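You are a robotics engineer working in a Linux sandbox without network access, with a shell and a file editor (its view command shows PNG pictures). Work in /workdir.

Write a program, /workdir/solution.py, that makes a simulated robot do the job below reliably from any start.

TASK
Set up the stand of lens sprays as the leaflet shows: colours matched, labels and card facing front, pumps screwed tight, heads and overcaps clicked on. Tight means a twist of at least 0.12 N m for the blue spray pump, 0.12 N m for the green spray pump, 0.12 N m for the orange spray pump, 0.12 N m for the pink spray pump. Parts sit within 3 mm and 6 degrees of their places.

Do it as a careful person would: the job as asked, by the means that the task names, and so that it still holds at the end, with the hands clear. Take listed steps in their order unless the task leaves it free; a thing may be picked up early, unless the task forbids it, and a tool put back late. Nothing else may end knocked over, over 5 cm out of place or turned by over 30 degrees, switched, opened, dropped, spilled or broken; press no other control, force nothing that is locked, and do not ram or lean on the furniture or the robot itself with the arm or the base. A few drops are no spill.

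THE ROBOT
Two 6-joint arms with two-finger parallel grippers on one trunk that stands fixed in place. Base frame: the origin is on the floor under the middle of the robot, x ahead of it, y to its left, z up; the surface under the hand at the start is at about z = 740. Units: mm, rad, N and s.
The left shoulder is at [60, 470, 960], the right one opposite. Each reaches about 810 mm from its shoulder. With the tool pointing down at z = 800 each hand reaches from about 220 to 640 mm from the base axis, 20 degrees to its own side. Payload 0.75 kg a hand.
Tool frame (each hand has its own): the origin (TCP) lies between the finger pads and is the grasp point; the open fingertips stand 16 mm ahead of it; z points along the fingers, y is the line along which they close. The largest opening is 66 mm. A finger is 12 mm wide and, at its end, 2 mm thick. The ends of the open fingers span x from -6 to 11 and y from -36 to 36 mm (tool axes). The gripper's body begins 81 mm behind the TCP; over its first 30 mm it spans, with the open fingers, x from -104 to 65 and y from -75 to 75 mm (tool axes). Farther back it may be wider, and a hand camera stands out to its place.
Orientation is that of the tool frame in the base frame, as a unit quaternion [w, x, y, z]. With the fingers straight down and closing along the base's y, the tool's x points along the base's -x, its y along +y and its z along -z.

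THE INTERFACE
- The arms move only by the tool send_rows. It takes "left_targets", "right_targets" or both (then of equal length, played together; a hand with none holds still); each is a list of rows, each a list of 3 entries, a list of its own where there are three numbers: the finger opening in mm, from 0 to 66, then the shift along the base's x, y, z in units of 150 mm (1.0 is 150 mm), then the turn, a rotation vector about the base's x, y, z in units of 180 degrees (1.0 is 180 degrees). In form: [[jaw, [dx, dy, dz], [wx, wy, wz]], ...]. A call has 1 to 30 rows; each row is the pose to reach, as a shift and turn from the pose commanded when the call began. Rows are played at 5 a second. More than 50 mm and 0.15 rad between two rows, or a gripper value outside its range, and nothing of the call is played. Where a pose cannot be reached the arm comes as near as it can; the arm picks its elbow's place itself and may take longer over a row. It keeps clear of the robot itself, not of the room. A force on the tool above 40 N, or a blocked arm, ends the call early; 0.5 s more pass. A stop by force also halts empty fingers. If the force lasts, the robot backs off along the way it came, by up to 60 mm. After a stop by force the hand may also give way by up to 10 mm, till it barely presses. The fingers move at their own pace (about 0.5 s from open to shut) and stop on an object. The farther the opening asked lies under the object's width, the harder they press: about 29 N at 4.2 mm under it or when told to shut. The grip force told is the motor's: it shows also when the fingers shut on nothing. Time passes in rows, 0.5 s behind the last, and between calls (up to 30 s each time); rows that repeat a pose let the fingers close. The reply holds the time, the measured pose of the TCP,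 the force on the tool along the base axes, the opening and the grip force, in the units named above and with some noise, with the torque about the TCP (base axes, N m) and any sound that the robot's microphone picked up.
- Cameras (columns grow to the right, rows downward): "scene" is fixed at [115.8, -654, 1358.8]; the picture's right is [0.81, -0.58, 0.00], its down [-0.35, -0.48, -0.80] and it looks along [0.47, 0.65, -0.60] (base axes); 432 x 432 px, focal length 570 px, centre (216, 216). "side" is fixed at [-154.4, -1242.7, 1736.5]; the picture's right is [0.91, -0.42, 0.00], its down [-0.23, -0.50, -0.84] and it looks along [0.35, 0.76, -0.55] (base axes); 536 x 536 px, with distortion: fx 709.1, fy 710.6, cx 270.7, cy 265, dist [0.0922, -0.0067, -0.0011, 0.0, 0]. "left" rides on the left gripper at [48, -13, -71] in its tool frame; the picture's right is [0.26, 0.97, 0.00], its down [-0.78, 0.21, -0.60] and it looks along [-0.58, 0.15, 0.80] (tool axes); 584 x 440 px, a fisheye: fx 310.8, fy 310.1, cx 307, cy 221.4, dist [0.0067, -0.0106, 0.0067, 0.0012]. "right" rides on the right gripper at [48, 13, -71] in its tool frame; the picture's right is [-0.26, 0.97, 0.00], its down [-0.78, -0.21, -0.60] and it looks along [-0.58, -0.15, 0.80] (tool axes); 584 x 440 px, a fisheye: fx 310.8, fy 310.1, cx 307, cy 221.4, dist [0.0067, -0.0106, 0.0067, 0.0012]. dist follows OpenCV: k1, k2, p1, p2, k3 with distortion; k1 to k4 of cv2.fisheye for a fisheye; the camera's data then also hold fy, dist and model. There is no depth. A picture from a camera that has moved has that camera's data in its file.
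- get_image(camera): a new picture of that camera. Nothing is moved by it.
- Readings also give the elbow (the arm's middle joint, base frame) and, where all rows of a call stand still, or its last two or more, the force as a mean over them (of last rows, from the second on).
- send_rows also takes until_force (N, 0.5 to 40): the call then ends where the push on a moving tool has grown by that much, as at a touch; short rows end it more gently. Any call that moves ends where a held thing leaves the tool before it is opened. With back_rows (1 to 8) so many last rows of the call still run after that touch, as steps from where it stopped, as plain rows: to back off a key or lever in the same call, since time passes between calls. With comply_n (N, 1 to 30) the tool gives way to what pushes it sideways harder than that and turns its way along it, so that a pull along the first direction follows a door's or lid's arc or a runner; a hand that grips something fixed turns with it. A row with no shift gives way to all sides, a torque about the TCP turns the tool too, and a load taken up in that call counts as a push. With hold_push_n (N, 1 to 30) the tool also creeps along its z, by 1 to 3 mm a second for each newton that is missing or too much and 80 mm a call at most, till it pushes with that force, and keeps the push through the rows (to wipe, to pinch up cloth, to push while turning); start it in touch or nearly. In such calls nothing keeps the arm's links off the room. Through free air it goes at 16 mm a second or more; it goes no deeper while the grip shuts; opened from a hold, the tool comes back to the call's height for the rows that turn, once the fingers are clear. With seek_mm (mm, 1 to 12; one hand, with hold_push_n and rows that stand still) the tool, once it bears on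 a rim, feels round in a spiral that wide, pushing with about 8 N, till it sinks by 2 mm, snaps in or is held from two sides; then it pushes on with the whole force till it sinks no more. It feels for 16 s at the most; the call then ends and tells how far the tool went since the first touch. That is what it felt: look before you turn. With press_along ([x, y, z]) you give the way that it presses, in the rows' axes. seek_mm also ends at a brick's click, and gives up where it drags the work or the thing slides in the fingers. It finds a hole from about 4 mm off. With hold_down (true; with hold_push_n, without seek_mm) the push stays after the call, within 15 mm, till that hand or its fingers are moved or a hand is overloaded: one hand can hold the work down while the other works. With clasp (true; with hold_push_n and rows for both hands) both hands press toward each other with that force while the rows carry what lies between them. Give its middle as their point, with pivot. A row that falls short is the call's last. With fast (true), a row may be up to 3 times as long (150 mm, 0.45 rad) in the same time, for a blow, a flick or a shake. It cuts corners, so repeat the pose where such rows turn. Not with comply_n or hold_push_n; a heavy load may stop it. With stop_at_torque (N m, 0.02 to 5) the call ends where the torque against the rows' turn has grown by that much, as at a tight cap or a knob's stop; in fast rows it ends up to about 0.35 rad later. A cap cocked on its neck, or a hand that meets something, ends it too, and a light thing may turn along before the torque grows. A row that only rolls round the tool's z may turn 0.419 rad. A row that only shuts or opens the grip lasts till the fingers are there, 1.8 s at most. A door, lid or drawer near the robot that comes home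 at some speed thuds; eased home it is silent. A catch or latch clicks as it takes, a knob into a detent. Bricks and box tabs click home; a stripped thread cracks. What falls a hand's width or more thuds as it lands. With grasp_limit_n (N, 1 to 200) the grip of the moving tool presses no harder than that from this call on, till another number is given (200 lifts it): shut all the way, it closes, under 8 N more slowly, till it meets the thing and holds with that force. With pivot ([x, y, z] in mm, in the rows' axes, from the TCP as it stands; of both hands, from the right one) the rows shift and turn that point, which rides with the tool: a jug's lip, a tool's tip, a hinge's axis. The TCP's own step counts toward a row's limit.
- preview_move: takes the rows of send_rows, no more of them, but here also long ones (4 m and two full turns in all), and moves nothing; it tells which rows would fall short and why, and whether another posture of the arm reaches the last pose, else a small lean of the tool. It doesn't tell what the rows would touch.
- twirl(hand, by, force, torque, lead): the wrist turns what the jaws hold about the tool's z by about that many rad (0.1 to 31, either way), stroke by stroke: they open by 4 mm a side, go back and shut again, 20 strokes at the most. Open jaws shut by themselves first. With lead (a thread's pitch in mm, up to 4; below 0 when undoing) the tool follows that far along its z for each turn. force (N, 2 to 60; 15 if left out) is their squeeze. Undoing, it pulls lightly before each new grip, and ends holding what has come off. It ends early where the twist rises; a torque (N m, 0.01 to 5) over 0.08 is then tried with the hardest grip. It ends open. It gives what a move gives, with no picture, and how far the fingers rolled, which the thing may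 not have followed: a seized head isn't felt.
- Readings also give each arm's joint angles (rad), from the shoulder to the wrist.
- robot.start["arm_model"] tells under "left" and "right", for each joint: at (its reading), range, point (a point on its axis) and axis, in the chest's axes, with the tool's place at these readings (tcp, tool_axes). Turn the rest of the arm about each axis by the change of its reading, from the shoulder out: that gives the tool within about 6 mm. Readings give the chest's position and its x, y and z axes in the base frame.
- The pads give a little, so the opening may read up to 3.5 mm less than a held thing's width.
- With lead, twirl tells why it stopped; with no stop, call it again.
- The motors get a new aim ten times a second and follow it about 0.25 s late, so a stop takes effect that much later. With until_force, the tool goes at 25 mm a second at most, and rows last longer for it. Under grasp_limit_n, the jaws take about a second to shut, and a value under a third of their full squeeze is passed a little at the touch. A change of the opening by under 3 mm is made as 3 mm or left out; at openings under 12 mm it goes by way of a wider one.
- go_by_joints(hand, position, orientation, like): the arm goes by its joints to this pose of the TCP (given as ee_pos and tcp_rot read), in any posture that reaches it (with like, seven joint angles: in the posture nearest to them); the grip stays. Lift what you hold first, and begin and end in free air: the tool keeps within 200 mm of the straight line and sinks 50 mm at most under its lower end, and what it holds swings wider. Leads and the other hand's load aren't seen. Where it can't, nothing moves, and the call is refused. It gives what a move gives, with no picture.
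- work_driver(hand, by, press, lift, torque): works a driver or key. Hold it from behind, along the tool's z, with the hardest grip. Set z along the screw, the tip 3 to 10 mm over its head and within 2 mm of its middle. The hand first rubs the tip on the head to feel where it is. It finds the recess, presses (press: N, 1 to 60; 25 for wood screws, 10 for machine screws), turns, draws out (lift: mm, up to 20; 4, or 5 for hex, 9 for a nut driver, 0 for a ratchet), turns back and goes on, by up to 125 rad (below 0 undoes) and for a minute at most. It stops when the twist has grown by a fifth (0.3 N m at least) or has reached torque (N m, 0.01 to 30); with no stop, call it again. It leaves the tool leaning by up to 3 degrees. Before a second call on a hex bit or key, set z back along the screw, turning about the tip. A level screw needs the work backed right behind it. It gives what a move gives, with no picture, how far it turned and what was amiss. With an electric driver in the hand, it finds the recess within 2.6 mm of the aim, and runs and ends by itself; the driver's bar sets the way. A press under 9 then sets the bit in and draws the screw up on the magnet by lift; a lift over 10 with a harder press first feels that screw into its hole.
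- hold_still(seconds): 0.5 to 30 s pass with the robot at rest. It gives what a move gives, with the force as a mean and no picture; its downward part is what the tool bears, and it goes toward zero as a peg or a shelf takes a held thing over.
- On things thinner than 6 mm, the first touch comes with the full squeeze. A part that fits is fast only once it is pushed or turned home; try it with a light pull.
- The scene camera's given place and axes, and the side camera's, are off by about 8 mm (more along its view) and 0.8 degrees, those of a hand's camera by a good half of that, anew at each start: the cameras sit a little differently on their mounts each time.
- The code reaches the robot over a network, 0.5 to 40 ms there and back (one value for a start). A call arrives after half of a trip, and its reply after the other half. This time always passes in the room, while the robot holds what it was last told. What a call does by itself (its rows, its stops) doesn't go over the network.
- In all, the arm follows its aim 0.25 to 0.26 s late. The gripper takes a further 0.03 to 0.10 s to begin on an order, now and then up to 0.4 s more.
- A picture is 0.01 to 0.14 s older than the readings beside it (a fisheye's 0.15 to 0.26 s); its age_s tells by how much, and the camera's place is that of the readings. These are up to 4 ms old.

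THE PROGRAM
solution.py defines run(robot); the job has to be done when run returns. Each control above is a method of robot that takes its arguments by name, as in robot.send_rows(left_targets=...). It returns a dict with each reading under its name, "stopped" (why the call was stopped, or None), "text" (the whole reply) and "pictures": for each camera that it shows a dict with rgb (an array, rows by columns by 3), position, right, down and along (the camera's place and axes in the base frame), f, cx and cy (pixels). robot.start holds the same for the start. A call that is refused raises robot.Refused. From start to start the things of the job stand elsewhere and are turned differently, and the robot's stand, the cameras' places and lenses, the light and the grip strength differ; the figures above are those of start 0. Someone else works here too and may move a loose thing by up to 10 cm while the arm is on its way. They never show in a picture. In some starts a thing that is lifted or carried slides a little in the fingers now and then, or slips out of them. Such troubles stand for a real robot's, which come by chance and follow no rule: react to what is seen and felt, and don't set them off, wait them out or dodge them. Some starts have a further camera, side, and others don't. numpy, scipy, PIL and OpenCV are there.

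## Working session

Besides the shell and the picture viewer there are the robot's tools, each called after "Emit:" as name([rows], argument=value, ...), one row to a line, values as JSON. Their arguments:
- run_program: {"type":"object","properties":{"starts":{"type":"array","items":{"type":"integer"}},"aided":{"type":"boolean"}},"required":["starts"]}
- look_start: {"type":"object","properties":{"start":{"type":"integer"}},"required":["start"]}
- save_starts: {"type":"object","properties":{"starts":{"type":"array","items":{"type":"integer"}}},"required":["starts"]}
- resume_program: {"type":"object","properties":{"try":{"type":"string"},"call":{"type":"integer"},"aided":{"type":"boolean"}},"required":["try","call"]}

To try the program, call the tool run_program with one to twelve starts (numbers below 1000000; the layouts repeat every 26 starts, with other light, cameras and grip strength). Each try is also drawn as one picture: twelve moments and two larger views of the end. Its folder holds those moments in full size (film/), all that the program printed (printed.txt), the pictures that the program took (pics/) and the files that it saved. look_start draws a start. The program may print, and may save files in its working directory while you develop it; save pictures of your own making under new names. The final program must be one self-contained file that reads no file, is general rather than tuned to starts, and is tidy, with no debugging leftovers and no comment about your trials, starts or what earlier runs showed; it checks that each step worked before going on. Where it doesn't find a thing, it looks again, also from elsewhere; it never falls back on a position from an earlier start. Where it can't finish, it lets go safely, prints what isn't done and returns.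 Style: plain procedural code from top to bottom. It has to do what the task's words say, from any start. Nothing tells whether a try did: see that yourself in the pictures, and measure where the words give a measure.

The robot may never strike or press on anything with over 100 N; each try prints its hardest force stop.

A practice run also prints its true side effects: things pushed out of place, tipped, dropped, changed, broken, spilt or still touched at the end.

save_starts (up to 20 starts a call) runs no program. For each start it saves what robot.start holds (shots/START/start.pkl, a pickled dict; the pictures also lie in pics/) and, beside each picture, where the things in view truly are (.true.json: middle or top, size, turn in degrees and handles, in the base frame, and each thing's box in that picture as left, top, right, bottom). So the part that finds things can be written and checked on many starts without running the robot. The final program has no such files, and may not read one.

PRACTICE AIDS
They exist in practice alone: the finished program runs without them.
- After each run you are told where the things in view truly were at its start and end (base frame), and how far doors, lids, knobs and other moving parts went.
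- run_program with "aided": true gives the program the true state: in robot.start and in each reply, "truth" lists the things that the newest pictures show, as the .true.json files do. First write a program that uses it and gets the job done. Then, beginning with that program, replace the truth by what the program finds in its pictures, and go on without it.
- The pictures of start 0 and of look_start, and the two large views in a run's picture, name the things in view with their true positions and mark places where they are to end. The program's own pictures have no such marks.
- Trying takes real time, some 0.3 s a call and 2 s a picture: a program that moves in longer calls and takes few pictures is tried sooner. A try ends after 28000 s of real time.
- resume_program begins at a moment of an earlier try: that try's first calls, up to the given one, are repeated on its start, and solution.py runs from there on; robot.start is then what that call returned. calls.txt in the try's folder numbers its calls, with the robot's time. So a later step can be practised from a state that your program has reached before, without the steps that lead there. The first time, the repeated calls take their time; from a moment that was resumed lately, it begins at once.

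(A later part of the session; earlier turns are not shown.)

View /tmp/m.png

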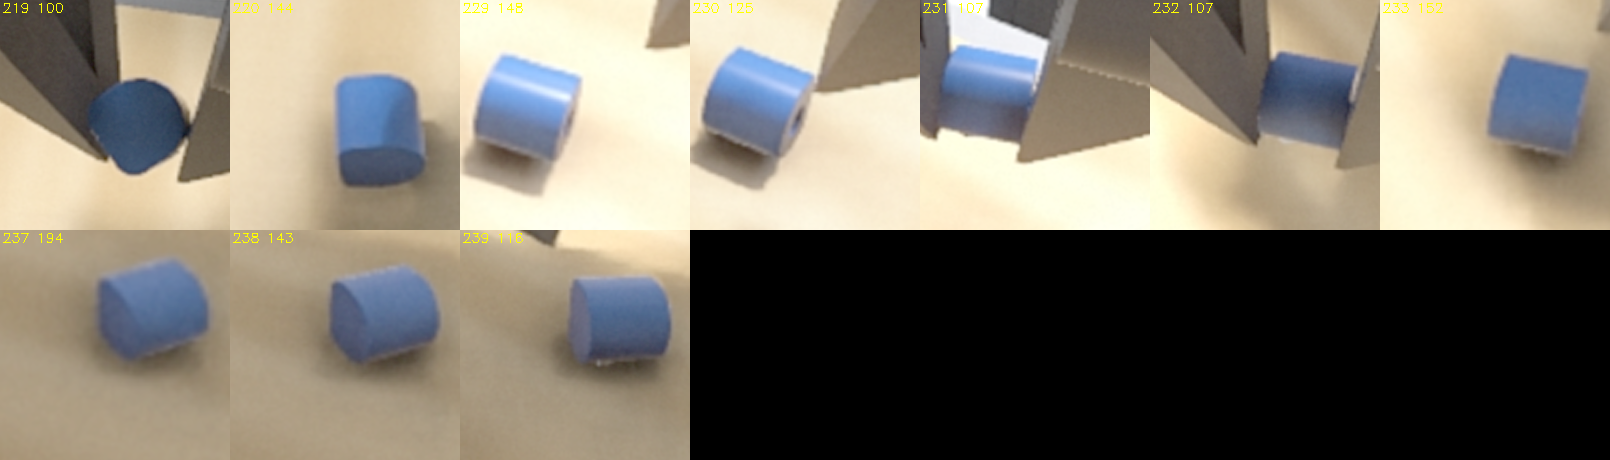

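```bash
cd /workdir; wc -l src/*.py; cat mk.sh; cat dev/j.py dev/stop.py; cat src/a_arm.py src/b_move.py
```

```text
  137 src/a_arm.py
  179 src/b_move.py
  175 src/c_cam.py
  113 src/d_shape.py
  147 src/e_see.py
  137 src/f_plan.py
  139 src/g_grasp.py
  289 src/h_find.py
  278 src/i_ops.py
  297 src/j_job.py
   48 src/k_run.py
 1939 total
#!/bin/bash
cd /workdir; cat src/[a-y]_*.py dev/dbg.py dev/common.py "$@" > solution.py; python3 -m py_compile solution.py

def run(robot):
  try:
    if 'SAVED' in globals():
        restore(robot); job(robot,STATE['parts'],STATE['done'])
    else: job(robot)
  except Enough: print("enough")
  finally: dump()
STOP=None; MOST=4
"""Sets up the stand of lens sprays: bottles, pumps, heads, overcaps and header card."""
import cv2
import numpy as np
from scipy import sparse
from scipy.sparse.csgraph import connected_components
from scipy.spatial import ConvexHull
from scipy.spatial.transform import Rotation

# ---------------------------------------------------------------- frames and arm geometry
# A pose is a 4 x 4 matrix in the base frame; lengths are in mm, angles in rad.

HANDS = ("left", "right")
SIDE = {"left": -1.0, "right": 1.0}
OTHER = {"left": "right", "right": "left"}
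UPPER_ARM, FOREARM, TOOL_LENGTH, ELBOW_BEND = 305.85, 300.0, 199.7, 0.196
TOOL_AXES = np.array([[0.0, 0, 1], [0, 1, 0], [-1, 0, 0]])
JOINT_LOW = np.array([-1.2, -1.0, 0.44, -2.0, 0.25, -2.95])
JOINT_HIGH = np.array([2.6, 1.2, 2.75, 2.0, 2.1, 2.95])
UP = np.array([0.0, 0, 1])
DEG = np.pi / 180

STATE = {}


class Failed(Exception):
    """A step could not be done."""


def turn(axis, angle):
    """Rotation matrices about the x (0), y (1) or z (2) axis."""
    angle = np.asarray(angle, float)
    i, j = (axis + 1) % 3, (axis + 2) % 3
    rot = np.zeros(angle.shape + (3, 3))
    rot[..., axis, axis] = 1
    rot[..., i, i] = rot[..., j, j] = np.cos(angle)
    rot[..., j, i] = np.sin(angle)
    rot[..., i, j] = -np.sin(angle)
    return rot


def pose(place=(0, 0, 0), rot=np.eye(3)):
    place = np.asarray(place, float)
    frame = np.zeros(np.broadcast_shapes(place.shape[:-1], rot.shape[:-2]) + (4, 4))
    frame[..., :3, :3], frame[..., :3, 3], frame[..., 3, 3] = rot, place, 1
    return frame


def inverse(frame):
    return np.linalg.inv(frame)


def moved(frame, shift):
    return pose(frame[..., :3, 3] + shift, frame[..., :3, :3])


def apply(frame, points):
    return np.asarray(points, float) @ frame[..., :3, :3].swapaxes(-1, -2) + (
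        frame[..., None, :3, 3] if np.ndim(points) > 1 else frame[..., :3, 3])


def rotvec(rot):
    return Rotation.from_matrix(rot).as_rotvec()


def spin(vector):
    return Rotation.from_rotvec(vector).as_matrix()


def norm(vectors):
    return np.linalg.norm(vectors, axis=-1)


def unit(vectors):
    return vectors / (norm(vectors)[..., None] + 1e-12)


def wrap(angle):
    return (angle + np.pi) % (2 * np.pi) - np.pi


def aimed(heading, pitch, roll=0.0):
    """Tool axes with the fingers pointing along a heading and pitched down."""
    return turn(2, heading) @ turn(1, pitch) @ turn(0, roll) @ TOOL_AXES


def shoulder(hand):
    return np.array([60.0, -470 * SIDE[hand], 960])


def linkage(hand, q):
    """Tool pose, joint places and joint axes for one or many sets of six joint angles."""
    side, q = SIDE[hand], np.moveaxis(np.asarray(q, float), -1, 0)
    waist = turn(2, side * q[0])
    base = shoulder(hand) + 0 * waist[..., 2]
    elbow = base + (waist @ turn(1, q[1] + ELBOW_BEND))[..., 2] * UPPER_ARM
    fore = waist @ turn(1, q[1] + q[2] - np.pi / 2)
    wrist = elbow + fore[..., 0] * FOREARM
    bent = fore @ turn(0, side * q[3]) @ turn(1, q[4])
    tool = pose(wrist + bent[..., 0] * TOOL_LENGTH, bent @ turn(0, side * q[5]) @ TOOL_AXES)
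    places = np.stack([base, base, elbow, wrist, wrist, wrist], -2)
    axes = np.stack([side * waist[..., 2], waist[..., 1], waist[..., 1],
                     side * fore[..., 0], bent[..., 1], side * bent[..., 0]], -2)
    return tool, places, axes


def forward(hand, q):
    return linkage(hand, q)[0]


def jacobian(hand, q, point):
    """Shift of a point on the tool and turn of the tool for each joint's turn."""
    _, places, axes = linkage(hand, q)
    return np.vstack([np.cross(axes, point - places).T, axes.T])


def solve_joints(hand, tool):
    """Joint angles for one or many tool poses; a pose out of reach gives a straight elbow."""
    side, rot = SIDE[hand], tool[..., :3, :3]
    wrist = tool[..., :3, 3] - rot[..., 2] * TOOL_LENGTH - shoulder(hand)
    cosine = (norm(wrist) ** 2 - UPPER_ARM ** 2 - FOREARM ** 2) / (2 * UPPER_ARM * FOREARM)
    bend = np.arccos(np.clip(cosine, -1, 1))
    waist = np.arctan2(wrist[..., 1], wrist[..., 0])
    lean = np.arctan2(norm(wrist[..., :2]), wrist[..., 2]) - np.arctan2(
        FOREARM * np.sin(bend), UPPER_ARM + FOREARM * np.cos(bend))
    rest = (turn(2, waist) @ turn(1, lean + bend - np.pi / 2)).swapaxes(-1, -2) @ rot @ TOOL_AXES.T
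    return np.stack([side * waist, lean - ELBOW_BEND, bend + ELBOW_BEND,
                     side * np.arctan2(rest[..., 1, 0], -rest[..., 2, 0]),
                     np.arccos(np.clip(rest[..., 0, 0], -1, 1)),
                     side * np.arctan2(rest[..., 0, 1], rest[..., 0, 2])], -1)


def joint_room(hand, tool):
    """How far the joint nearest to its limit is from it (below 0: out of reach)."""
    q = solve_joints(hand, tool) - STATE["offset"][hand]
    return np.minimum(q - JOINT_LOW, JOINT_HIGH - q).min(-1)


# ---------------------------------------------------------------- moving the soft arms
# Joint angles here are true ones: the reading plus the calibrated offset. The motors' aim
# lies beyond them by the sag under gravity, the friction and a bias that is learnt on the way.

FRICTION = np.array([0.0012, 0.012, 0.005, 0.0035, 0.005, 0.003])
STIFFNESS = np.array([400.0, 250, 220, 150, 100, 20]) * 1000


def call(name, **arguments):
    try:
        reply = getattr(STATE["robot"], name)(**arguments)
    except STATE["robot"].Refused as refusal:
        raise Failed(f"{name} was refused: {refusal}")
    if "left_ee_pos" in reply:
        STATE["reading"] = reply
    STATE["snaps"] += "heard: snap" in reply["text"]
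    return reply


def read_arm(hand, reading):
    """Joint angles and tool pose as the motors report them."""
    q = np.array(reading[hand + "_joint angles"], float)[[0, 1, 3, 4, 5, 6]]
    return q, pose(reading[hand + "_ee_pos"], forward(hand, q)[:3, :3])


def joints(hand):
    return read_arm(hand, STATE["reading"])[0] + STATE["offset"][hand]


def tool_pose(hand, reading=None):
    q, tool = read_arm(hand, reading or STATE["reading"])
    return moved(forward(hand, q + STATE["offset"][hand]), tool[:3, 3] - forward(hand, q)[:3, 3])


def opening(hand):
    return STATE["reading"][hand + "_grip_width"]


def sag(hand, q):
    tool, _, axes = linkage(hand, q)
    lever = axes @ np.cross(tool[:3, 2], -UP)
    fore = np.cos(q[1] + q[2] - np.pi / 2)
    return np.array([0, 16 * (np.sin(q[1] + ELBOW_BEND) + 0.6 * fore + 0.15 * lever[1]),
                     7 * (fore + 0.25 * lever[2]), 10 * lever[3], 6 * lever[4], 0]) / 1000


def play(hand, aims, jaw=None, pace=30.0, rest=0, **options):
    """Takes the motors' aim through joint angles, at so many mm a row."""
    if jaw is not None:
        STATE["jaw"][hand] = float(np.clip(jaw, 0, 66))
    path = [STATE["aim"][hand]]
    for aim in aims:
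        line = np.linspace(path[-1], aim, 9)
        tools = forward(hand, line)
        turns = norm(rotvec(tools[1:, :3, :3] @ tools[:-1, :3, :3].swapaxes(1, 2)))
        rows = max(8 * norm(np.diff(tools[:, :3, 3], axis=0)).max() / pace, 8 * turns.max() / 0.12,
                   np.abs(aim - path[-1]).max() / 0.15, 1)
        path += list(np.linspace(path[-1], aim, int(np.ceil(rows)) + 1)[1:])
    path = path[1:] + [path[-1]] * rest
    for part in np.array_split(np.array(path), (len(path) + 23) // 24):
        begin, tools = forward(hand, STATE["aim"][hand]), forward(hand, part)
        shifts = (tools[:, :3, 3] - begin[:3, 3]) / 150
        turns = rotvec(tools[:, :3, :3] @ begin[:3, :3].T) / np.pi
        rows = [[STATE["jaw"][hand], s.tolist(), t.tolist()] for s, t in zip(shifts, turns)]
        reply = call("send_rows", **{hand + "_targets": rows}, **options)
        if reply["stopped"] or "out of reach" in reply["text"]:
            resume(hand)
            raise Failed(f"the {hand} arm was stopped: {reply['stopped'] or 'out of reach'}")
        STATE["aim"][hand] = part[-1]


def resume(hand):
    """Gives the motors a known aim, at the place where the arm is."""
    q = joints(hand)
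    aim = q - STATE["offset"][hand] - sag(hand, q) + STATE["bias"][hand]
    aim[2] = max(aim[2], 0.3)
    tool = forward(hand, aim)
    call("go_by_joints", hand=hand, position=tool[:3, 3].tolist(),
         orientation=np.roll(Rotation.from_matrix(tool[:3, :3]).as_quat(), 1).tolist(),
         like=np.insert(aim, 2, 0).tolist())
    STATE["aim"][hand], STATE["drag"][hand] = aim, np.zeros(6)


def drive(hand, path, force=None, point=None, **options):
    """Goes through true joint angles; with a force, the arm leans on a point with it."""
    aims, last, drag = [], joints(hand), STATE["drag"][hand]
    for q in path:
        drag = np.where(np.abs(q - last) > 0.0012, np.sign(q - last), drag)
        aim = q - STATE["offset"][hand] - sag(hand, q) + FRICTION * drag + STATE["bias"][hand]
        if force is not None:
            aim = aim + jacobian(hand, q, point)[:3].T @ force / STIFFNESS
        aims.append(aim)
        last = q
    STATE["drag"][hand] = drag
    play(hand, aims, **options)


def learn_bias(hand):
    """After a move in free air: what the aim holds beyond sag and friction."""
    q = joints(hand)
    bias = STATE["aim"][hand] - q + STATE["offset"][hand] + sag(hand, q) - FRICTION * STATE["drag"][hand]
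    STATE["bias"][hand] = np.clip(bias, -0.035, 0.035)


def line_to(hand, goal, step=12.0):
    """Joint angles along the straight way to a tool pose."""
    begin = tool_pose(hand)
    shift, twist = goal[:3, 3] - begin[:3, 3], rotvec(goal[:3, :3] @ begin[:3, :3].T)
    share = np.linspace(0, 1, int(max(norm(shift) / step, norm(twist) / 0.1)) + 2)[1:, None]
    tools = pose(begin[:3, 3] + share * shift, spin(share * twist) @ begin[:3, :3])
    if joint_room(hand, tools).min() < -0.1:
        raise Failed(f"the {hand} arm cannot reach along its way")
    return solve_joints(hand, tools)


def slide(hand, goal, step=12.0, **options):
    drive(hand, line_to(hand, goal, step), **options)
    learn_bias(hand)


def steer(hand, goal, spot, drop, gain):
    """One small step down; only the light joints correct sideways, so the sticky ones keep their way."""
    tool, light = tool_pose(hand), [0, 3, 4, 5]
    point, weight = apply(tool, spot), np.r_[3, 3, 0.5, np.full(3, 70.0)]
    slopes = jacobian(hand, joints(hand), point)
    error = np.r_[(apply(goal, spot) - point) * (1, 1, 0), rotvec(goal[:3, :3] @ tool[:3, :3].T)] * weight
    part, aside = slopes[:, light] * weight[:, None], np.zeros(6)
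    aside[light] = gain * np.linalg.solve(part.T @ part + 150 * np.eye(4), part.T @ error)
    change = aside + np.linalg.solve(slopes, -np.r_[drop * UP, 0, 0, 0])
    drag = np.where((np.abs(change) > 0.0004) & np.isin(np.arange(6), light), np.sign(change), STATE["drag"][hand])
    aim, STATE["drag"][hand] = STATE["aim"][hand] + change + FRICTION * (drag - STATE["drag"][hand]), drag
    play(hand, [aim], pace=2.5)


def descend(hand, goal, spot, entry=0.0, lowest=0.0, step=4.0, within=0.45):
    """Lowers a spot of the tool along the plumb line through its goal, steering down to the entry.

    Returns the height over the goal at which it bears on something or stops.
    """
    lag, waited, snaps = -5.0, 0, STATE["snaps"]
    for _ in range(45):
        miss = apply(tool_pose(hand), spot) - apply(goal, spot)
        guided = miss[2] < entry - 0.5
        gate = not guided and miss[2] < entry + 2 and norm(miss[:2]) > within and waited < 4
        if lag > 3.5 or STATE["snaps"] > snaps or (miss[2] < lowest + 0.6 and not gate):
            break
        drop = 0 if gate else min(step, miss[2] - lowest, miss[2] - entry - 1 if miss[2] > entry + 2 else step)
        steer(hand, goal, spot, drop, 0 if guided or lag > 1.5 else 0.8)
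        sunk = miss[2] - (apply(tool_pose(hand), spot) - apply(goal, spot))[2]
        lag, waited = 0.0 if sunk > 0.8 * drop > 0 and lag < 1 else lag + drop - sunk, waited + gate
    return miss[2]


def lift(hand, height):
    """Draws the hand straight up; no joint is sent on ahead of those that stick."""
    begin = tool_pose(hand)
    drive(hand, line_to(hand, moved(begin, 4 * UP)), pace=4)
    for _ in range(int(height / 5) + 7):
        risen = (tool_pose(hand) - begin)[2, 3]
        note("   lift", (tool_pose(hand) - begin)[:3, 3], rotvec(tool_pose(hand)[:3, :3] @ begin[:3, :3].T) / DEG)
        if risen > height - 3:
            return learn_bias(hand)
        play(hand, [STATE["aim"][hand] + 0.85 * (solve_joints(hand, moved(begin, (risen + 7) * UP)) - joints(hand))], pace=4)
    raise Failed(f"the {hand} hand's load is stuck")


def set_jaw(hand, jaw, **options):
    play(hand, [], jaw=jaw, rest=3, **options)


def take_over(robot):
    STATE.update(robot=robot, reading=robot.start, things={}, lens={}, snaps=0)
    for name, size in (("offset", 6), ("mount", 6), ("aim", 6), ("drag", 6), ("bias", 6)):
        STATE[name] = {hand: np.zeros(size) for hand in HANDS}
    STATE["jaw"] = {hand: 66.0 for hand in HANDS}
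    for hand in HANDS:
        resume(hand)
```

```bash
cd /workdir; cat src/c_cam.py src/d_shape.py src/e_see.py
```

```text
# ---------------------------------------------------------------- cameras

def make_view(hand, picture, reading):
    """A hand camera's picture together with the arm's readings at that moment."""
    q, tool = read_arm(hand, reading)
    left, _, right = np.linalg.svd(np.array([picture["right"], picture["down"], picture["along"]]).T)
    view = {"hand": hand, "rgb": np.asarray(picture["rgb"], np.uint8), "q": q,
            "slip": tool[:3, 3] - forward(hand, q)[:3, 3],
            "mount": inverse(tool) @ pose(picture["position"], left @ right),
            "focal": np.array([picture["f"], picture["fy"]]),
            "middle": np.array([picture["cx"], picture["cy"]]), "dist": np.asarray(picture["dist"]),
            "hands": {h: (tool_pose(h, reading), reading[h + "_grip_width"]) for h in HANDS}}
    place_view(view, STATE["offset"][hand], STATE["mount"][hand])
    return view


def camera_pose(view, offset, mount):
    tool = moved(forward(view["hand"], view["q"] + offset), view["slip"])
    return tool, tool @ pose(view["mount"][:3, 3] + mount[:3], spin(mount[3:]) @ view["mount"][:3, :3])


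def place_view(view, offset, mount):
    tool, view["eye"] = camera_pose(view, offset, mount)
    view["hands"][view["hand"]] = (tool, view["hands"][view["hand"]][1])


def look(hand):
    picture = call("get_image", camera=hand)["pictures"][hand]
    return make_view(hand, picture, STATE["reading"])


def bent_angle(view, angle):
    k = view["dist"]
    return 1 + angle ** 2 * (k[0] + angle ** 2 * (k[1] + angle ** 2 * (k[2] + angle ** 2 * k[3])))


def project(view, points):
    """Pixels of points of the base frame."""
    local = (points - view["eye"][:3, 3]) @ view["eye"][:3, :3]
    angle = np.minimum(np.arctan2(norm(local[..., :2]), local[..., 2]), 1.5)
    return view["middle"] + view["focal"] * unit(local[..., :2]) * (angle * bent_angle(view, angle))[..., None]


def local_rays(view, pixels):
    flat = (np.asarray(pixels, float) - view["middle"]) / view["focal"]
    angle = norm(flat)
    for _ in range(5):
        angle = norm(flat) / bent_angle(view, angle)
    return np.concatenate([unit(flat) * np.sin(angle)[..., None], np.cos(angle)[..., None]], -1)


def rays(view, pixels):
    return local_rays(view, pixels) @ view["eye"][:3, :3].T


def on_level(view, pixels, height):
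    """Where the rays through pixels meet a level plane."""
    ray, eye = rays(view, pixels), view["eye"][:3, 3]
    return eye + ray * ((height - eye[2]) / np.minimum(ray[..., 2], -1e-3))[..., None]


def in_picture(view, pixels, margin=2):
    rows, columns = view["rgb"].shape[:2]
    return ((pixels >= margin) & (pixels <= (columns - 1 - margin, rows - 1 - margin))).all(-1) & (
        norm((pixels - view["middle"]) / view["focal"]) < 1.05)


def sample(image, pixels):
    """Interpolated values of an image at pixels."""
    flat = np.asarray(pixels, np.float32).reshape(-1, 2)
    padded = np.resize(flat, (len(flat) // 1000 + 1, 1000, 2))
    values = cv2.remap(image, padded, None, cv2.INTER_LINEAR)
    return values.reshape((-1,) + image.shape[2:])[:len(flat)].reshape(np.shape(pixels)[:-1] + image.shape[2:])


# ---------------------------------------------------------------- self-calibration
# The readings are off by an angle at each joint, and each camera sits a little askew.
# Both are found by bundle adjustment over picture features seen from many postures.

def feature_tracks(views):
    """For features seen in three pictures or more: picture number, feature number and ray."""
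    sift = cv2.SIFT_create(nfeatures=1200, contrastThreshold=0.015)
    pixels, marks = [], []
    for view in views:
        points, described = sift.detectAndCompute(cv2.cvtColor(view["rgb"], cv2.COLOR_RGB2GRAY), None)
        pixels.append(np.array([point.pt for point in points]) - 0.25)
        marks.append(np.sqrt(described / described.sum(1, keepdims=True)))
    first = np.cumsum([0] + [len(p) for p in pixels])
    world = [rays(view, p) for view, p in zip(views, pixels)]
    links = []
    for i in range(len(views)):
        for j in range(i):
            gap = np.sqrt(np.maximum(2 - 2 * marks[i] @ marks[j].T, 0))
            b, two = gap.argmin(1), np.partition(gap, 1, axis=1)
            a = np.nonzero((two[:, 0] < 0.72 * two[:, 1]) & (gap.argmin(0)[b] == np.arange(len(b))))[0]
            b = b[a]
            base = unit(views[i]["eye"][:3, 3] - views[j]["eye"][:3, 3])
            across = np.abs((unit(np.cross(base, world[i][a])) * world[j][b]).sum(1))
            keep = (across < 0.1) & (norm(pixels[i][a] - pixels[j][b]) > 4)
            if keep.sum() >= 10:
                links.append(np.c_[a + first[i], b + first[j]][keep])
    if not links:
        raise Failed("the pictures have too little in common to calibrate the arms")
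    links = np.vstack(links)
    graph = sparse.coo_matrix((np.ones(len(links)), links.T), shape=(first[-1],) * 2)
    track = connected_components(graph, directed=False)[1]
    shot = np.repeat(np.arange(len(views)), np.diff(first))
    counts = np.zeros((track.max() + 1, len(views)), int)
    np.add.at(counts, (track, shot), 1)
    keep = ((counts.sum(1) >= 3) & (counts.max(1) == 1))[track]
    seen = np.vstack([local_rays(view, p) for view, p in zip(views, pixels)])
    return shot[keep], np.unique(track[keep], return_inverse=True)[1], seen[keep]


def calibrate(views):
    """Finds joint offsets and camera mounts; returns the features' places in the base frame."""
    shot, track, seen = feature_tracks(views)
    count, total = len(views), track.max() + 1
    spread = np.r_[np.tile([.015, .008, .008, .04, .025, .03, .25, .25, .25, .002, .002, .003], 2),
                   np.tile([.25, .25, .25, .0008, .0008, .0008], count)]
    unknown = np.zeros(len(spread))

    def eye(number, values):
        own = values[12 * HANDS.index(views[number]["hand"]):][:12]
        frame = camera_pose(views[number], own[:6], STATE["mount"][views[number]["hand"]] + own[6:])[1]
        wobble = values[24 + 6 * number:][:6]
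        return pose(frame[:3, 3] + wobble[:3], spin(wobble[3:]) @ frame[:3, :3])

    for step in range(22):
        eyes = np.array([eye(i, unknown) for i in range(count)])
        chain = np.zeros((6 * count, len(unknown)))
        chain[:, 24:] = np.eye(6 * count)
        for i in range(count):
            for k in 12 * HANDS.index(views[i]["hand"]) + np.arange(12):
                nudged = eye(i, unknown + 1e-5 * (np.arange(len(unknown)) == k))
                chain[6 * i:6 * i + 6, k] = np.r_[nudged[:3, 3] - eyes[i, :3, 3],
                                                  rotvec(nudged[:3, :3] @ eyes[i, :3, :3].T)] / 1e-5
        origin, ray = eyes[shot, :3, 3], np.einsum("nij,nj->ni", eyes[shot, :3, :3], seen)
        across = np.eye(3) - ray[:, :, None] * ray[:, None]
        scale, weight = max(0.05 * 0.75 ** step, 0.0015), np.ones(len(shot))
        for _ in range(4):
            hold, pull = np.zeros((total, 3, 3)) + 1e-12 * np.eye(3), np.zeros((total, 3))
            np.add.at(hold, track, across * weight[:, None, None])
            np.add.at(pull, track, np.einsum("nij,nj->ni", across, origin) * weight[:, None])
            points = np.linalg.solve(hold, pull[..., None])[..., 0]
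            far, miss = norm(points[track] - origin), unit(points[track] - origin) - ray
            trust = (far > 80) / (1 + (norm(miss) / scale) ** 2) ** 2
            weight = trust / (far + 1) ** 2 + 1e-12
        root = np.sqrt(trust)[:, None, None] / max(scale, 0.002)
        by_point = across / (far[:, None, None] + 1) * root
        by_eye = np.concatenate([-by_point, -np.cross(ray[:, None], np.eye(3)) * root], 2)
        lines = np.arange(len(shot) + 1)
        of_eye = sparse.bsr_matrix((by_eye, shot, lines), shape=(3 * len(shot), 6 * count)).tocsr()
        of_point = sparse.bsr_matrix((by_point, track, lines), shape=(3 * len(shot), 3 * total)).tocsr()
        blocks = np.zeros((total, 3, 3)) + 1e-6 * np.eye(3)
        np.add.at(blocks, track, by_point.swapaxes(1, 2) @ by_point)
        loose = sparse.bsr_matrix((np.linalg.inv(blocks), np.arange(total), np.arange(total + 1))).tocsr()
        mixed, error = of_eye.T @ of_point, (miss * root[:, 0]).ravel()
        normal = chain.T @ (of_eye.T @ of_eye - mixed @ loose @ mixed.T).toarray() @ chain
        slope = chain.T @ (of_eye.T @ error - mixed @ (loose @ (of_point.T @ error)))
        unknown -= np.linalg.solve(normal + np.diag(spread ** -2.0), slope + unknown / spread ** 2)
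    good = norm(miss) < 0.004
    for number, hand in enumerate(HANDS):
        if good[np.array([view["hand"] == hand for view in views])[shot]].sum() < 200:
            raise Failed(f"the {hand} arm could not be calibrated")
    eyes = [eye(number, unknown) for number in range(count)]
    for number, hand in enumerate(HANDS):
        STATE["offset"][hand] = unknown[12 * number:][:6]
        STATE["mount"][hand] = STATE["mount"][hand] + unknown[12 * number + 6:][:6]
    for view, frame in zip(views, eyes):
        place_view(view, STATE["offset"][view["hand"]], STATE["mount"][view["hand"]])
        view["eye"] = frame
    return points[np.bincount(track, good) >= 3]


# ---------------------------------------------------------------- shapes
# A thing is a dict with its kind, its colour and its pose: in the base frame, or in the tool
# frame of the hand that holds it. Its own z points up and its front faces its own -x.

COLOURS = ("blue", "green", "orange", "pink")
FIXED = ("mat", "stand", "holder", "fixtures")
POCKETS = {colour: np.array([-14.5, 90 - 60 * k, 10]) for k, colour in enumerate(COLOURS)}
SLOT, GROOVE = np.array([30.5, 0, 10]), np.array([120.0, 160, 0])


def solid(corners, paint=None, rounding=0.0):
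    """A convex solid: corners, face planes, and points on its edges with both faces' normals."""
    corners = np.asarray(corners, float)
    hull, edges = ConvexHull(corners), []
    normals = hull.equations[:, :3]
    for face, neighbours in enumerate(hull.neighbors):
        for k, other in enumerate(neighbours):
            if other > face and normals[face] @ normals[other] < 0.9999:
                a, b = corners[np.delete(hull.simplices[face], k)]
                count = int(np.ceil(norm(b - a) ** 0.75 / 1.6))
                edges += [[a + (b - a) * (i + 0.5) / count, unit(b - a), normals[face], normals[other]]
                          for i in range(count)]
    middle = (corners.min(0) + corners.max(0)) / 2
    return {"corners": corners, "planes": np.unique(hull.equations.round(4), axis=0), "paint": paint, "rounding": rounding,
            "edges": np.array(edges), "middle": middle, "radius": norm(corners - middle).max()}


def block(half_x, half_y, low, high, corner=0.0, paint=None, rounding=0.0, at=(0, 0)):
    """An upright prism with rounded corners: one radius, or one for each corner."""
    angles = (np.arange(24) + 0.5) * 15 * DEG
    ring, corner = np.c_[np.cos(angles), np.sin(angles)], np.repeat(np.broadcast_to(corner, 4), 6)[:, None]
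    ring = np.sign(ring) * ((half_x, half_y) - corner) + ring * corner * 1.004 + at
    return solid([[x, y, z] for x, y in np.unique(ring, axis=0) for z in (low, high)], paint, rounding)


def rod(radius, low, high, paint=None, rounding=0.0):
    return block(radius, radius, low, high, radius, paint, rounding)


def finger(side, stations):
    return solid([[x, PAD[1] + side * y, z] for z, x0, x1, y0, y1 in stations for x in (x0, x1) for y in (y0, y1)])


PAD = np.array([2.7, 0.7, 0])
FINGER = np.array([[16, -2.1, 7.6, 0, 2.65], [-20, -14.9, 15.1, 3.55, 17.4], [-36, -22, 18.5, 5, 24],
                   [-47, -27, 26, 6, 28], [-80, -24, 22, 7, 28]])
SHAPES = {
    "bottle": [block(16.7, 16.7, 0, 62, 3.8, "own"), rod(8.2, 58, 74, "own")],
    "pump": [rod(12.55, 0, 14.8, "own", 1.6), rod(8.95, 10, 20.1, "own", 1.8), rod(1.95, 16, 29.9, "white", 1.7),
             rod(1.5, -50, 3, "white")],
    "head": [block(6.65, 6.65, 0, 14.1, (3.2, 3.2, 6.65, 6.65), "own"),
             solid(rod(2.15, 6.4, 6.8)["corners"] @ turn(1, np.pi / 2) + 9.5 * UP, "white")],
    "cap": [rod(11, 0, 26.8, "own")],
    "card": [block(1.5, 110, 0, 170)] + [block(0.1, 24.4, 24, 117.3, 0, colour, at=(-1.6, 53.75 * (1.5 - k)))
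                                         for k, colour in enumerate(COLOURS)],
    "stand": [block(44.8, 134.9, 0, 30, 6, "dark"), block(1.9, 110.5, 28.4, 28.5, 0, "shade", at=SLOT[:2])] + [
        block(17.4, 17.4, 28.4, 28.5, 0, "shade", at=place[:2]) for place in POCKETS.values()],
    "holder": [block(14.8, 122, 0, 18, at=GROOVE[:2]), block(1.85, 110.3, 17.9, 18, 0, "shade", at=GROOVE[:2])],
    "fixtures": [block(20, 120, 0, 56, at=(117, -168)), block(30, 400, -10, 290, at=(185, -335)),
                 block(170, 150, -10, 60, at=(-25, -480)), block(20, 900, -10, 600, at=(305, 0))],
    "mat": [block(171, 295, -9, 0, at=(-24, 0)), block(600, 900, -30, -9)],
}
FINGERS = {side: [finger(side, FINGER[:3]), finger(side, FINGER[2:])] for side in (-1, 1)}


def place_of(thing, view=None):
    """A thing's pose in the base frame, now or when a picture was taken."""
    if not thing.get("hand"):
        return thing["pose"]
    return (view["hands"][thing["hand"]][0] if view else tool_pose(thing["hand"])) @ thing["pose"]


def paint_of(thing, part):
    return thing["colour"] if part["paint"] == "own" else part["paint"]


def crossing(part, frame, eye, points, grow):
    """Where lines from an eye (0) through points (1) enter a solid; infinite if they miss it."""
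    back = inverse(frame)
    start, way = apply(back, eye), (points - eye) @ back[:3, :3].T
    if norm(np.cross(part["middle"] - start, unit(way))).min() > part["radius"] + grow:
        return np.full(len(points), np.inf)
    gap, speed = part["planes"] @ np.append(start, 1) - grow, way @ part["planes"][:, :3].T + 1e-9
    enter = np.where(speed < 0, -gap / speed, 0).max(1)
    return np.where(enter < np.where(speed > 0, -gap / speed, np.inf).min(1), enter, np.inf)


def among(item, items):
    return any(item is other for other in items)


def in_sight(view, points, things=(), part=None, paint=None):
    """Which points neither fingers nor things hide; the given things, or this part of them, don't count.

    With a paint, things of that paint also hide the points that lie before them.
    """
    eye, clear = view["eye"][:3, 3], np.ones(len(points), bool)
    if not len(points):
        return clear
    reached = 1 - 1.5 / norm(points - eye)
    for tool, jaw in view["hands"].values():
        for side, pieces in FINGERS.items():
            for piece in pieces:
                clear &= crossing(piece, tool @ pose((0, side * jaw / 2, 0)), eye, points, 1.0) > 1
    for other in STATE["things"].values():
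        for piece in SHAPES[other["kind"]] if other["kind"] != "mat" else ():
            if piece["paint"] == "shade":
                continue
            if not among(other, things) or (part is not None and piece is not part):
                alike = paint is not None and paint_of(other, piece) == paint
                enter = crossing(piece, place_of(other, view), eye, points, 3.0 if alike else 0.4)
                clear &= np.isinf(enter) if alike else enter > reached
    return clear
# ---------------------------------------------------------------- measuring things in pictures

HUES = {"blue": (222, 32, 0.35), "green": (125, 48, 0.3), "orange": (22, 13, 0.68), "pink": (335, 30, 0.33)}


def ramp(values, middle, width):
    return np.clip((values - middle) / width + 0.5, 0, 1)


def likeness(rgb, paint):
    """How much colours look like a paint, from 0 to 1."""
    hsv = cv2.cvtColor(np.float32(rgb).reshape(-1, 1, 3) / 255, cv2.COLOR_RGB2HSV).reshape(np.shape(rgb))
    hue, strength, light = np.moveaxis(hsv, -1, 0)
    if paint == "dark":
        return ramp(-light, -0.45, 0.2) * ramp(rgb[..., 2] + 14.0 - 0.85 * rgb[..., 0], 0, 14)
    if paint == "shade":
        return -2 * np.log(light + 0.05)
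    if paint == "white":
        return ramp(-strength, -0.3, 0.25)
    middle, spread, least = HUES[paint]
    return ramp(spread - np.abs(wrap((hue - middle) * DEG)) / DEG, 0, 8) * ramp(strength, least, 0.14) * ramp(light, 0.1, 0.06)


def outline(view, thing, part, frame):
    """A part's outline as far as it shows: points in the thing's frame, pixels, outward directions."""
    points, along, first, second = np.moveaxis(part["edges"], 1, 0)
    to_eye = apply(inverse(frame), view["eye"][:3, 3]) - points
    rim = (first * to_eye).sum(1) * (second * to_eye).sum(1) < 0
    points, along, outward = points[rim], along[rim], unit(first + second)[rim]
    across = unit(np.cross(along, to_eye[rim]))
    across *= np.sign((across * outward).sum(1))[:, None]
    points = points + part["rounding"] * (outward[:, 2:] > 0) * (across - outward / (outward * first[rim]).sum(1)[:, None])
    pixels, ahead, outside = (project(view, apply(frame, p)) for p in (points, points + along, points + across))
    normals = unit((ahead - pixels)[:, ::-1] * (1, -1))
    normals *= np.sign((normals * (outside - pixels)).sum(1))[:, None]
    keep = in_picture(view, pixels, 6)
    keep[keep] = in_sight(view, apply(frame, points[keep]), [thing], None if part["paint"] == "shade" else part)
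    return points[keep], pixels[keep], normals[keep]


def find_edges(view, pixels, normals, paint, reach):
    """The three likeliest edges along each normal: how many pixels out they lie, and their worth."""
    steps = np.arange(-reach - 4, reach + 4.5)
    spots = pixels[:, None] + steps[:, None] * normals[:, None]
    line = np.mean([sample(view["rgb"], spots + aside * normals[:, None, ::-1] * (1, -1)) for aside in (-1.2, 0, 1.2)], 0)
    windows = np.lib.stride_tricks.sliding_window_view(line, 7, axis=1)
    step = norm(windows @ np.array([0, 0.35, 0.65, 0, -0.65, -0.35, 0]))
    worth = step ** 2 / (step ** 2 + (0.1 * norm(windows.mean(-1)) + 6) ** 2)
    drop = 0 if paint is None else np.lib.stride_tricks.sliding_window_view(
        likeness(line, paint), 7, axis=1) @ np.array([1, 1, 1, 0, -1, -1, -1]) / 3
    before, peak, after = step[:, :-2], step[:, 1:-1], step[:, 2:]
    worth = (worth * np.clip(0.45 + 0.55 * drop, 0, 1))[:, 1:-1] * (peak >= before) * (peak > after)
    shifts = steps[4:-4] + np.clip(0.5 * (before - after) / np.minimum(before - 2 * peak + after, -1e-3), -0.5, 0.5)
    best = np.argsort(-worth, axis=1)[:, :3]
    return np.take_along_axis(shifts, best, 1), np.take_along_axis(worth, best, 1)


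def match_edges(slopes, shifts, worths, spread, guesses, widths):
    """The unknowns that put most outline points on an edge, and the worth of each point's edge."""
    for width in widths:
        misses = shifts - (guesses @ slopes.T)[..., None]
        pulls = worths * np.exp(-0.5 * (misses / width[:, None]) ** 2)
        chosen = pulls.argmax(2)[..., None]
        pull, miss = (np.take_along_axis(values, chosen, 2)[..., 0] for values in (pulls, misses))
        weighted = slopes.T * (0.6 * pull / width ** 2)[:, None]
        merit = 0.6 * pull.sum(1) - 0.5 * ((guesses / spread) ** 2).sum(1)
        guesses = guesses + np.linalg.solve(weighted @ slopes + np.diag(spread ** -2.0), (
            (weighted * miss[:, None]).sum(2) - guesses / spread ** 2)[..., None])[..., 0]
    return guesses[merit.argmax()], pull[merit.argmax()]


def fit(thing, views, spread, reach=8.0):
    """Moves a thing's pose till its outline lies on the pictures' edges; returns how well it does.

    spread: how far the pose may be off along and about each axis; reach: how far to look, in mm.
    """
    if not views:
        return 0.0
    begin, parts, middle = thing["pose"], SHAPES[thing["kind"]], SHAPES[thing["kind"]][0]["middle"]
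    sizes = np.array([view["focal"][0] / norm(apply(place_of(thing, view), middle) - view["eye"][:3, 3]) for view in views])
    play_of = [0.1 if view["hand"] == thing.get("hand") or len(views) == 1 else 0.35 for view in views]
    spread = np.r_[np.maximum(spread, 1e-6), 0.15, np.repeat(play_of, 3)]
    unknown, chance = np.zeros(len(spread)), np.random.default_rng(0)
    for span in (reach, max(reach / 3, 1.5), 1.5):
        lines = [(np.zeros((0, len(spread))), np.zeros((0, 3)), np.zeros((0, 3)), np.zeros(0))]
        for number, view in enumerate(views):
            own = slice(7 + 3 * number, 10 + 3 * number)
            frame = moved(place_of(thing, view), unknown[own])
            carrier = (frame @ inverse(thing["pose"]))[:3, :3]
            for part in parts:
                points, pixels, normals = outline(view, thing, part, frame)
                if len(points) < 3:
                    continue
                shifts, worths = find_edges(view, pixels, normals, paint_of(thing, part),
                                            int(np.clip(span * sizes[number], 3, 45)))
                world, slope = apply(frame, points), np.zeros((len(points), len(spread)))
                slope[:, own] = np.stack([((project(view, world + 0.1 * axis) - pixels) * normals).sum(1) * 10
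                                          for axis in np.eye(3)], 1)
                slope[:, :3] = slope[:, own] @ carrier
                slope[:, 3:6] = np.cross((points - middle) @ thing["pose"][:3, :3].T, slope[:, :3])
                shifts, slope[:, 6] = shifts + (slope @ unknown)[:, None], 1
                lines.append((slope, shifts, worths, np.full(len(points), sizes[number])))
        slopes, shifts, worths, scales = (np.concatenate(column) for column in zip(*lines))
        count = int(np.clip(12000 / (len(slopes) + 1), 2, 60)) if span == reach else 1
        guesses = unknown + chance.normal(size=(count, len(spread))) * spread * (np.arange(count) > 0)[:, None] * (spread != 0.35)
        widths = [np.maximum(scales * span * share, 0.8) for share in (0.3, 0.3, 0.2, 0.12, 0.07, 0.04, 0.04, 0.04)]
        unknown, pull = match_edges(slopes, shifts, worths, spread, guesses, widths)
        rot = spin(unknown[3:6]) @ begin[:3, :3]
        thing["pose"] = pose(apply(begin, middle) + unknown[:3] - rot @ middle, rot)
    STATE["dbg"] = (unknown, len(pull))
    return pull.sum() / max(len(pull), 15)


def find_mount(hand, views):
    """Finds how a camera sits on its hand from the edges of the open fingers."""
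    view = dict(views[0], rgb=np.percentile([v["rgb"] for v in views], 75, axis=0).astype(np.uint8))
    (tip, back, front, _, thick), (root, far_back, far_front, far_inner, far_outer) = FINGER[:2]
    lines = [((back, 0, tip), (far_back, far_inner, root), 14), ((front, thick, tip), (far_front, far_outer, root), 14),
             ((back, 0, tip), (front, 0, tip), 5)]
    points = np.vstack([np.linspace(a, b, count + 2)[1:-1] for a, b, count in lines])
    along = np.vstack([np.tile(unit(np.subtract(b, a)), (count, 1)) for a, b, count in lines])
    points = points + (0, view["hands"][hand][1] / 2, 0)
    points, along = np.vstack([points, points * (1, -1, 1)]) + (0, PAD[1], 0), np.vstack([along, along * (1, -1, 1)])

    def seen(mount, where):
        view["eye"] = pose(view["mount"][:3, 3] + mount[:3], spin(mount[3:6]) @ view["mount"][:3, :3])
        return project(view, where)

    mount, spread = np.zeros(7), np.array([4, 4, 6, 0.008, 0.008, 0.008, 0.2])
    for reach in (40, 25, 12, 6, 3):
        pixels = seen(mount, points)
        normals = unit((seen(mount, points + along) - pixels)[:, ::-1] * (1, -1))
        inside = np.repeat(pixels.reshape(2, -1, 2).mean(1), len(points) // 2, 0)
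        normals *= np.sign(((pixels - inside) * normals).sum(1))[:, None]
        shift, worth = (values[:, 0] for values in find_edges(view, pixels, normals, "dark", reach))
        found = worth > 0.6
        slopes = np.stack([((seen(mount + step, points) - pixels) * normals).sum(1) * 1e4
                           for step in np.eye(7) * 1e-4], 1)[found] + np.eye(7)[6]
        misses = shift[found] + slopes[:, :6] @ mount[:6]
        for _ in range(5):
            weight = 6 / (1 + ((misses - slopes @ mount) / (reach / 3)) ** 2)
            mount = np.linalg.solve((slopes.T * weight) @ slopes + np.diag(spread ** -2.0), (slopes.T * weight) @ misses)
    if (np.abs(misses - slopes @ mount) < 1).sum() < 45:
        raise Failed(f"the fingers are not found in the {hand} camera's pictures")
    STATE["mount"][hand], STATE["lens"][hand] = mount[:6], view
```

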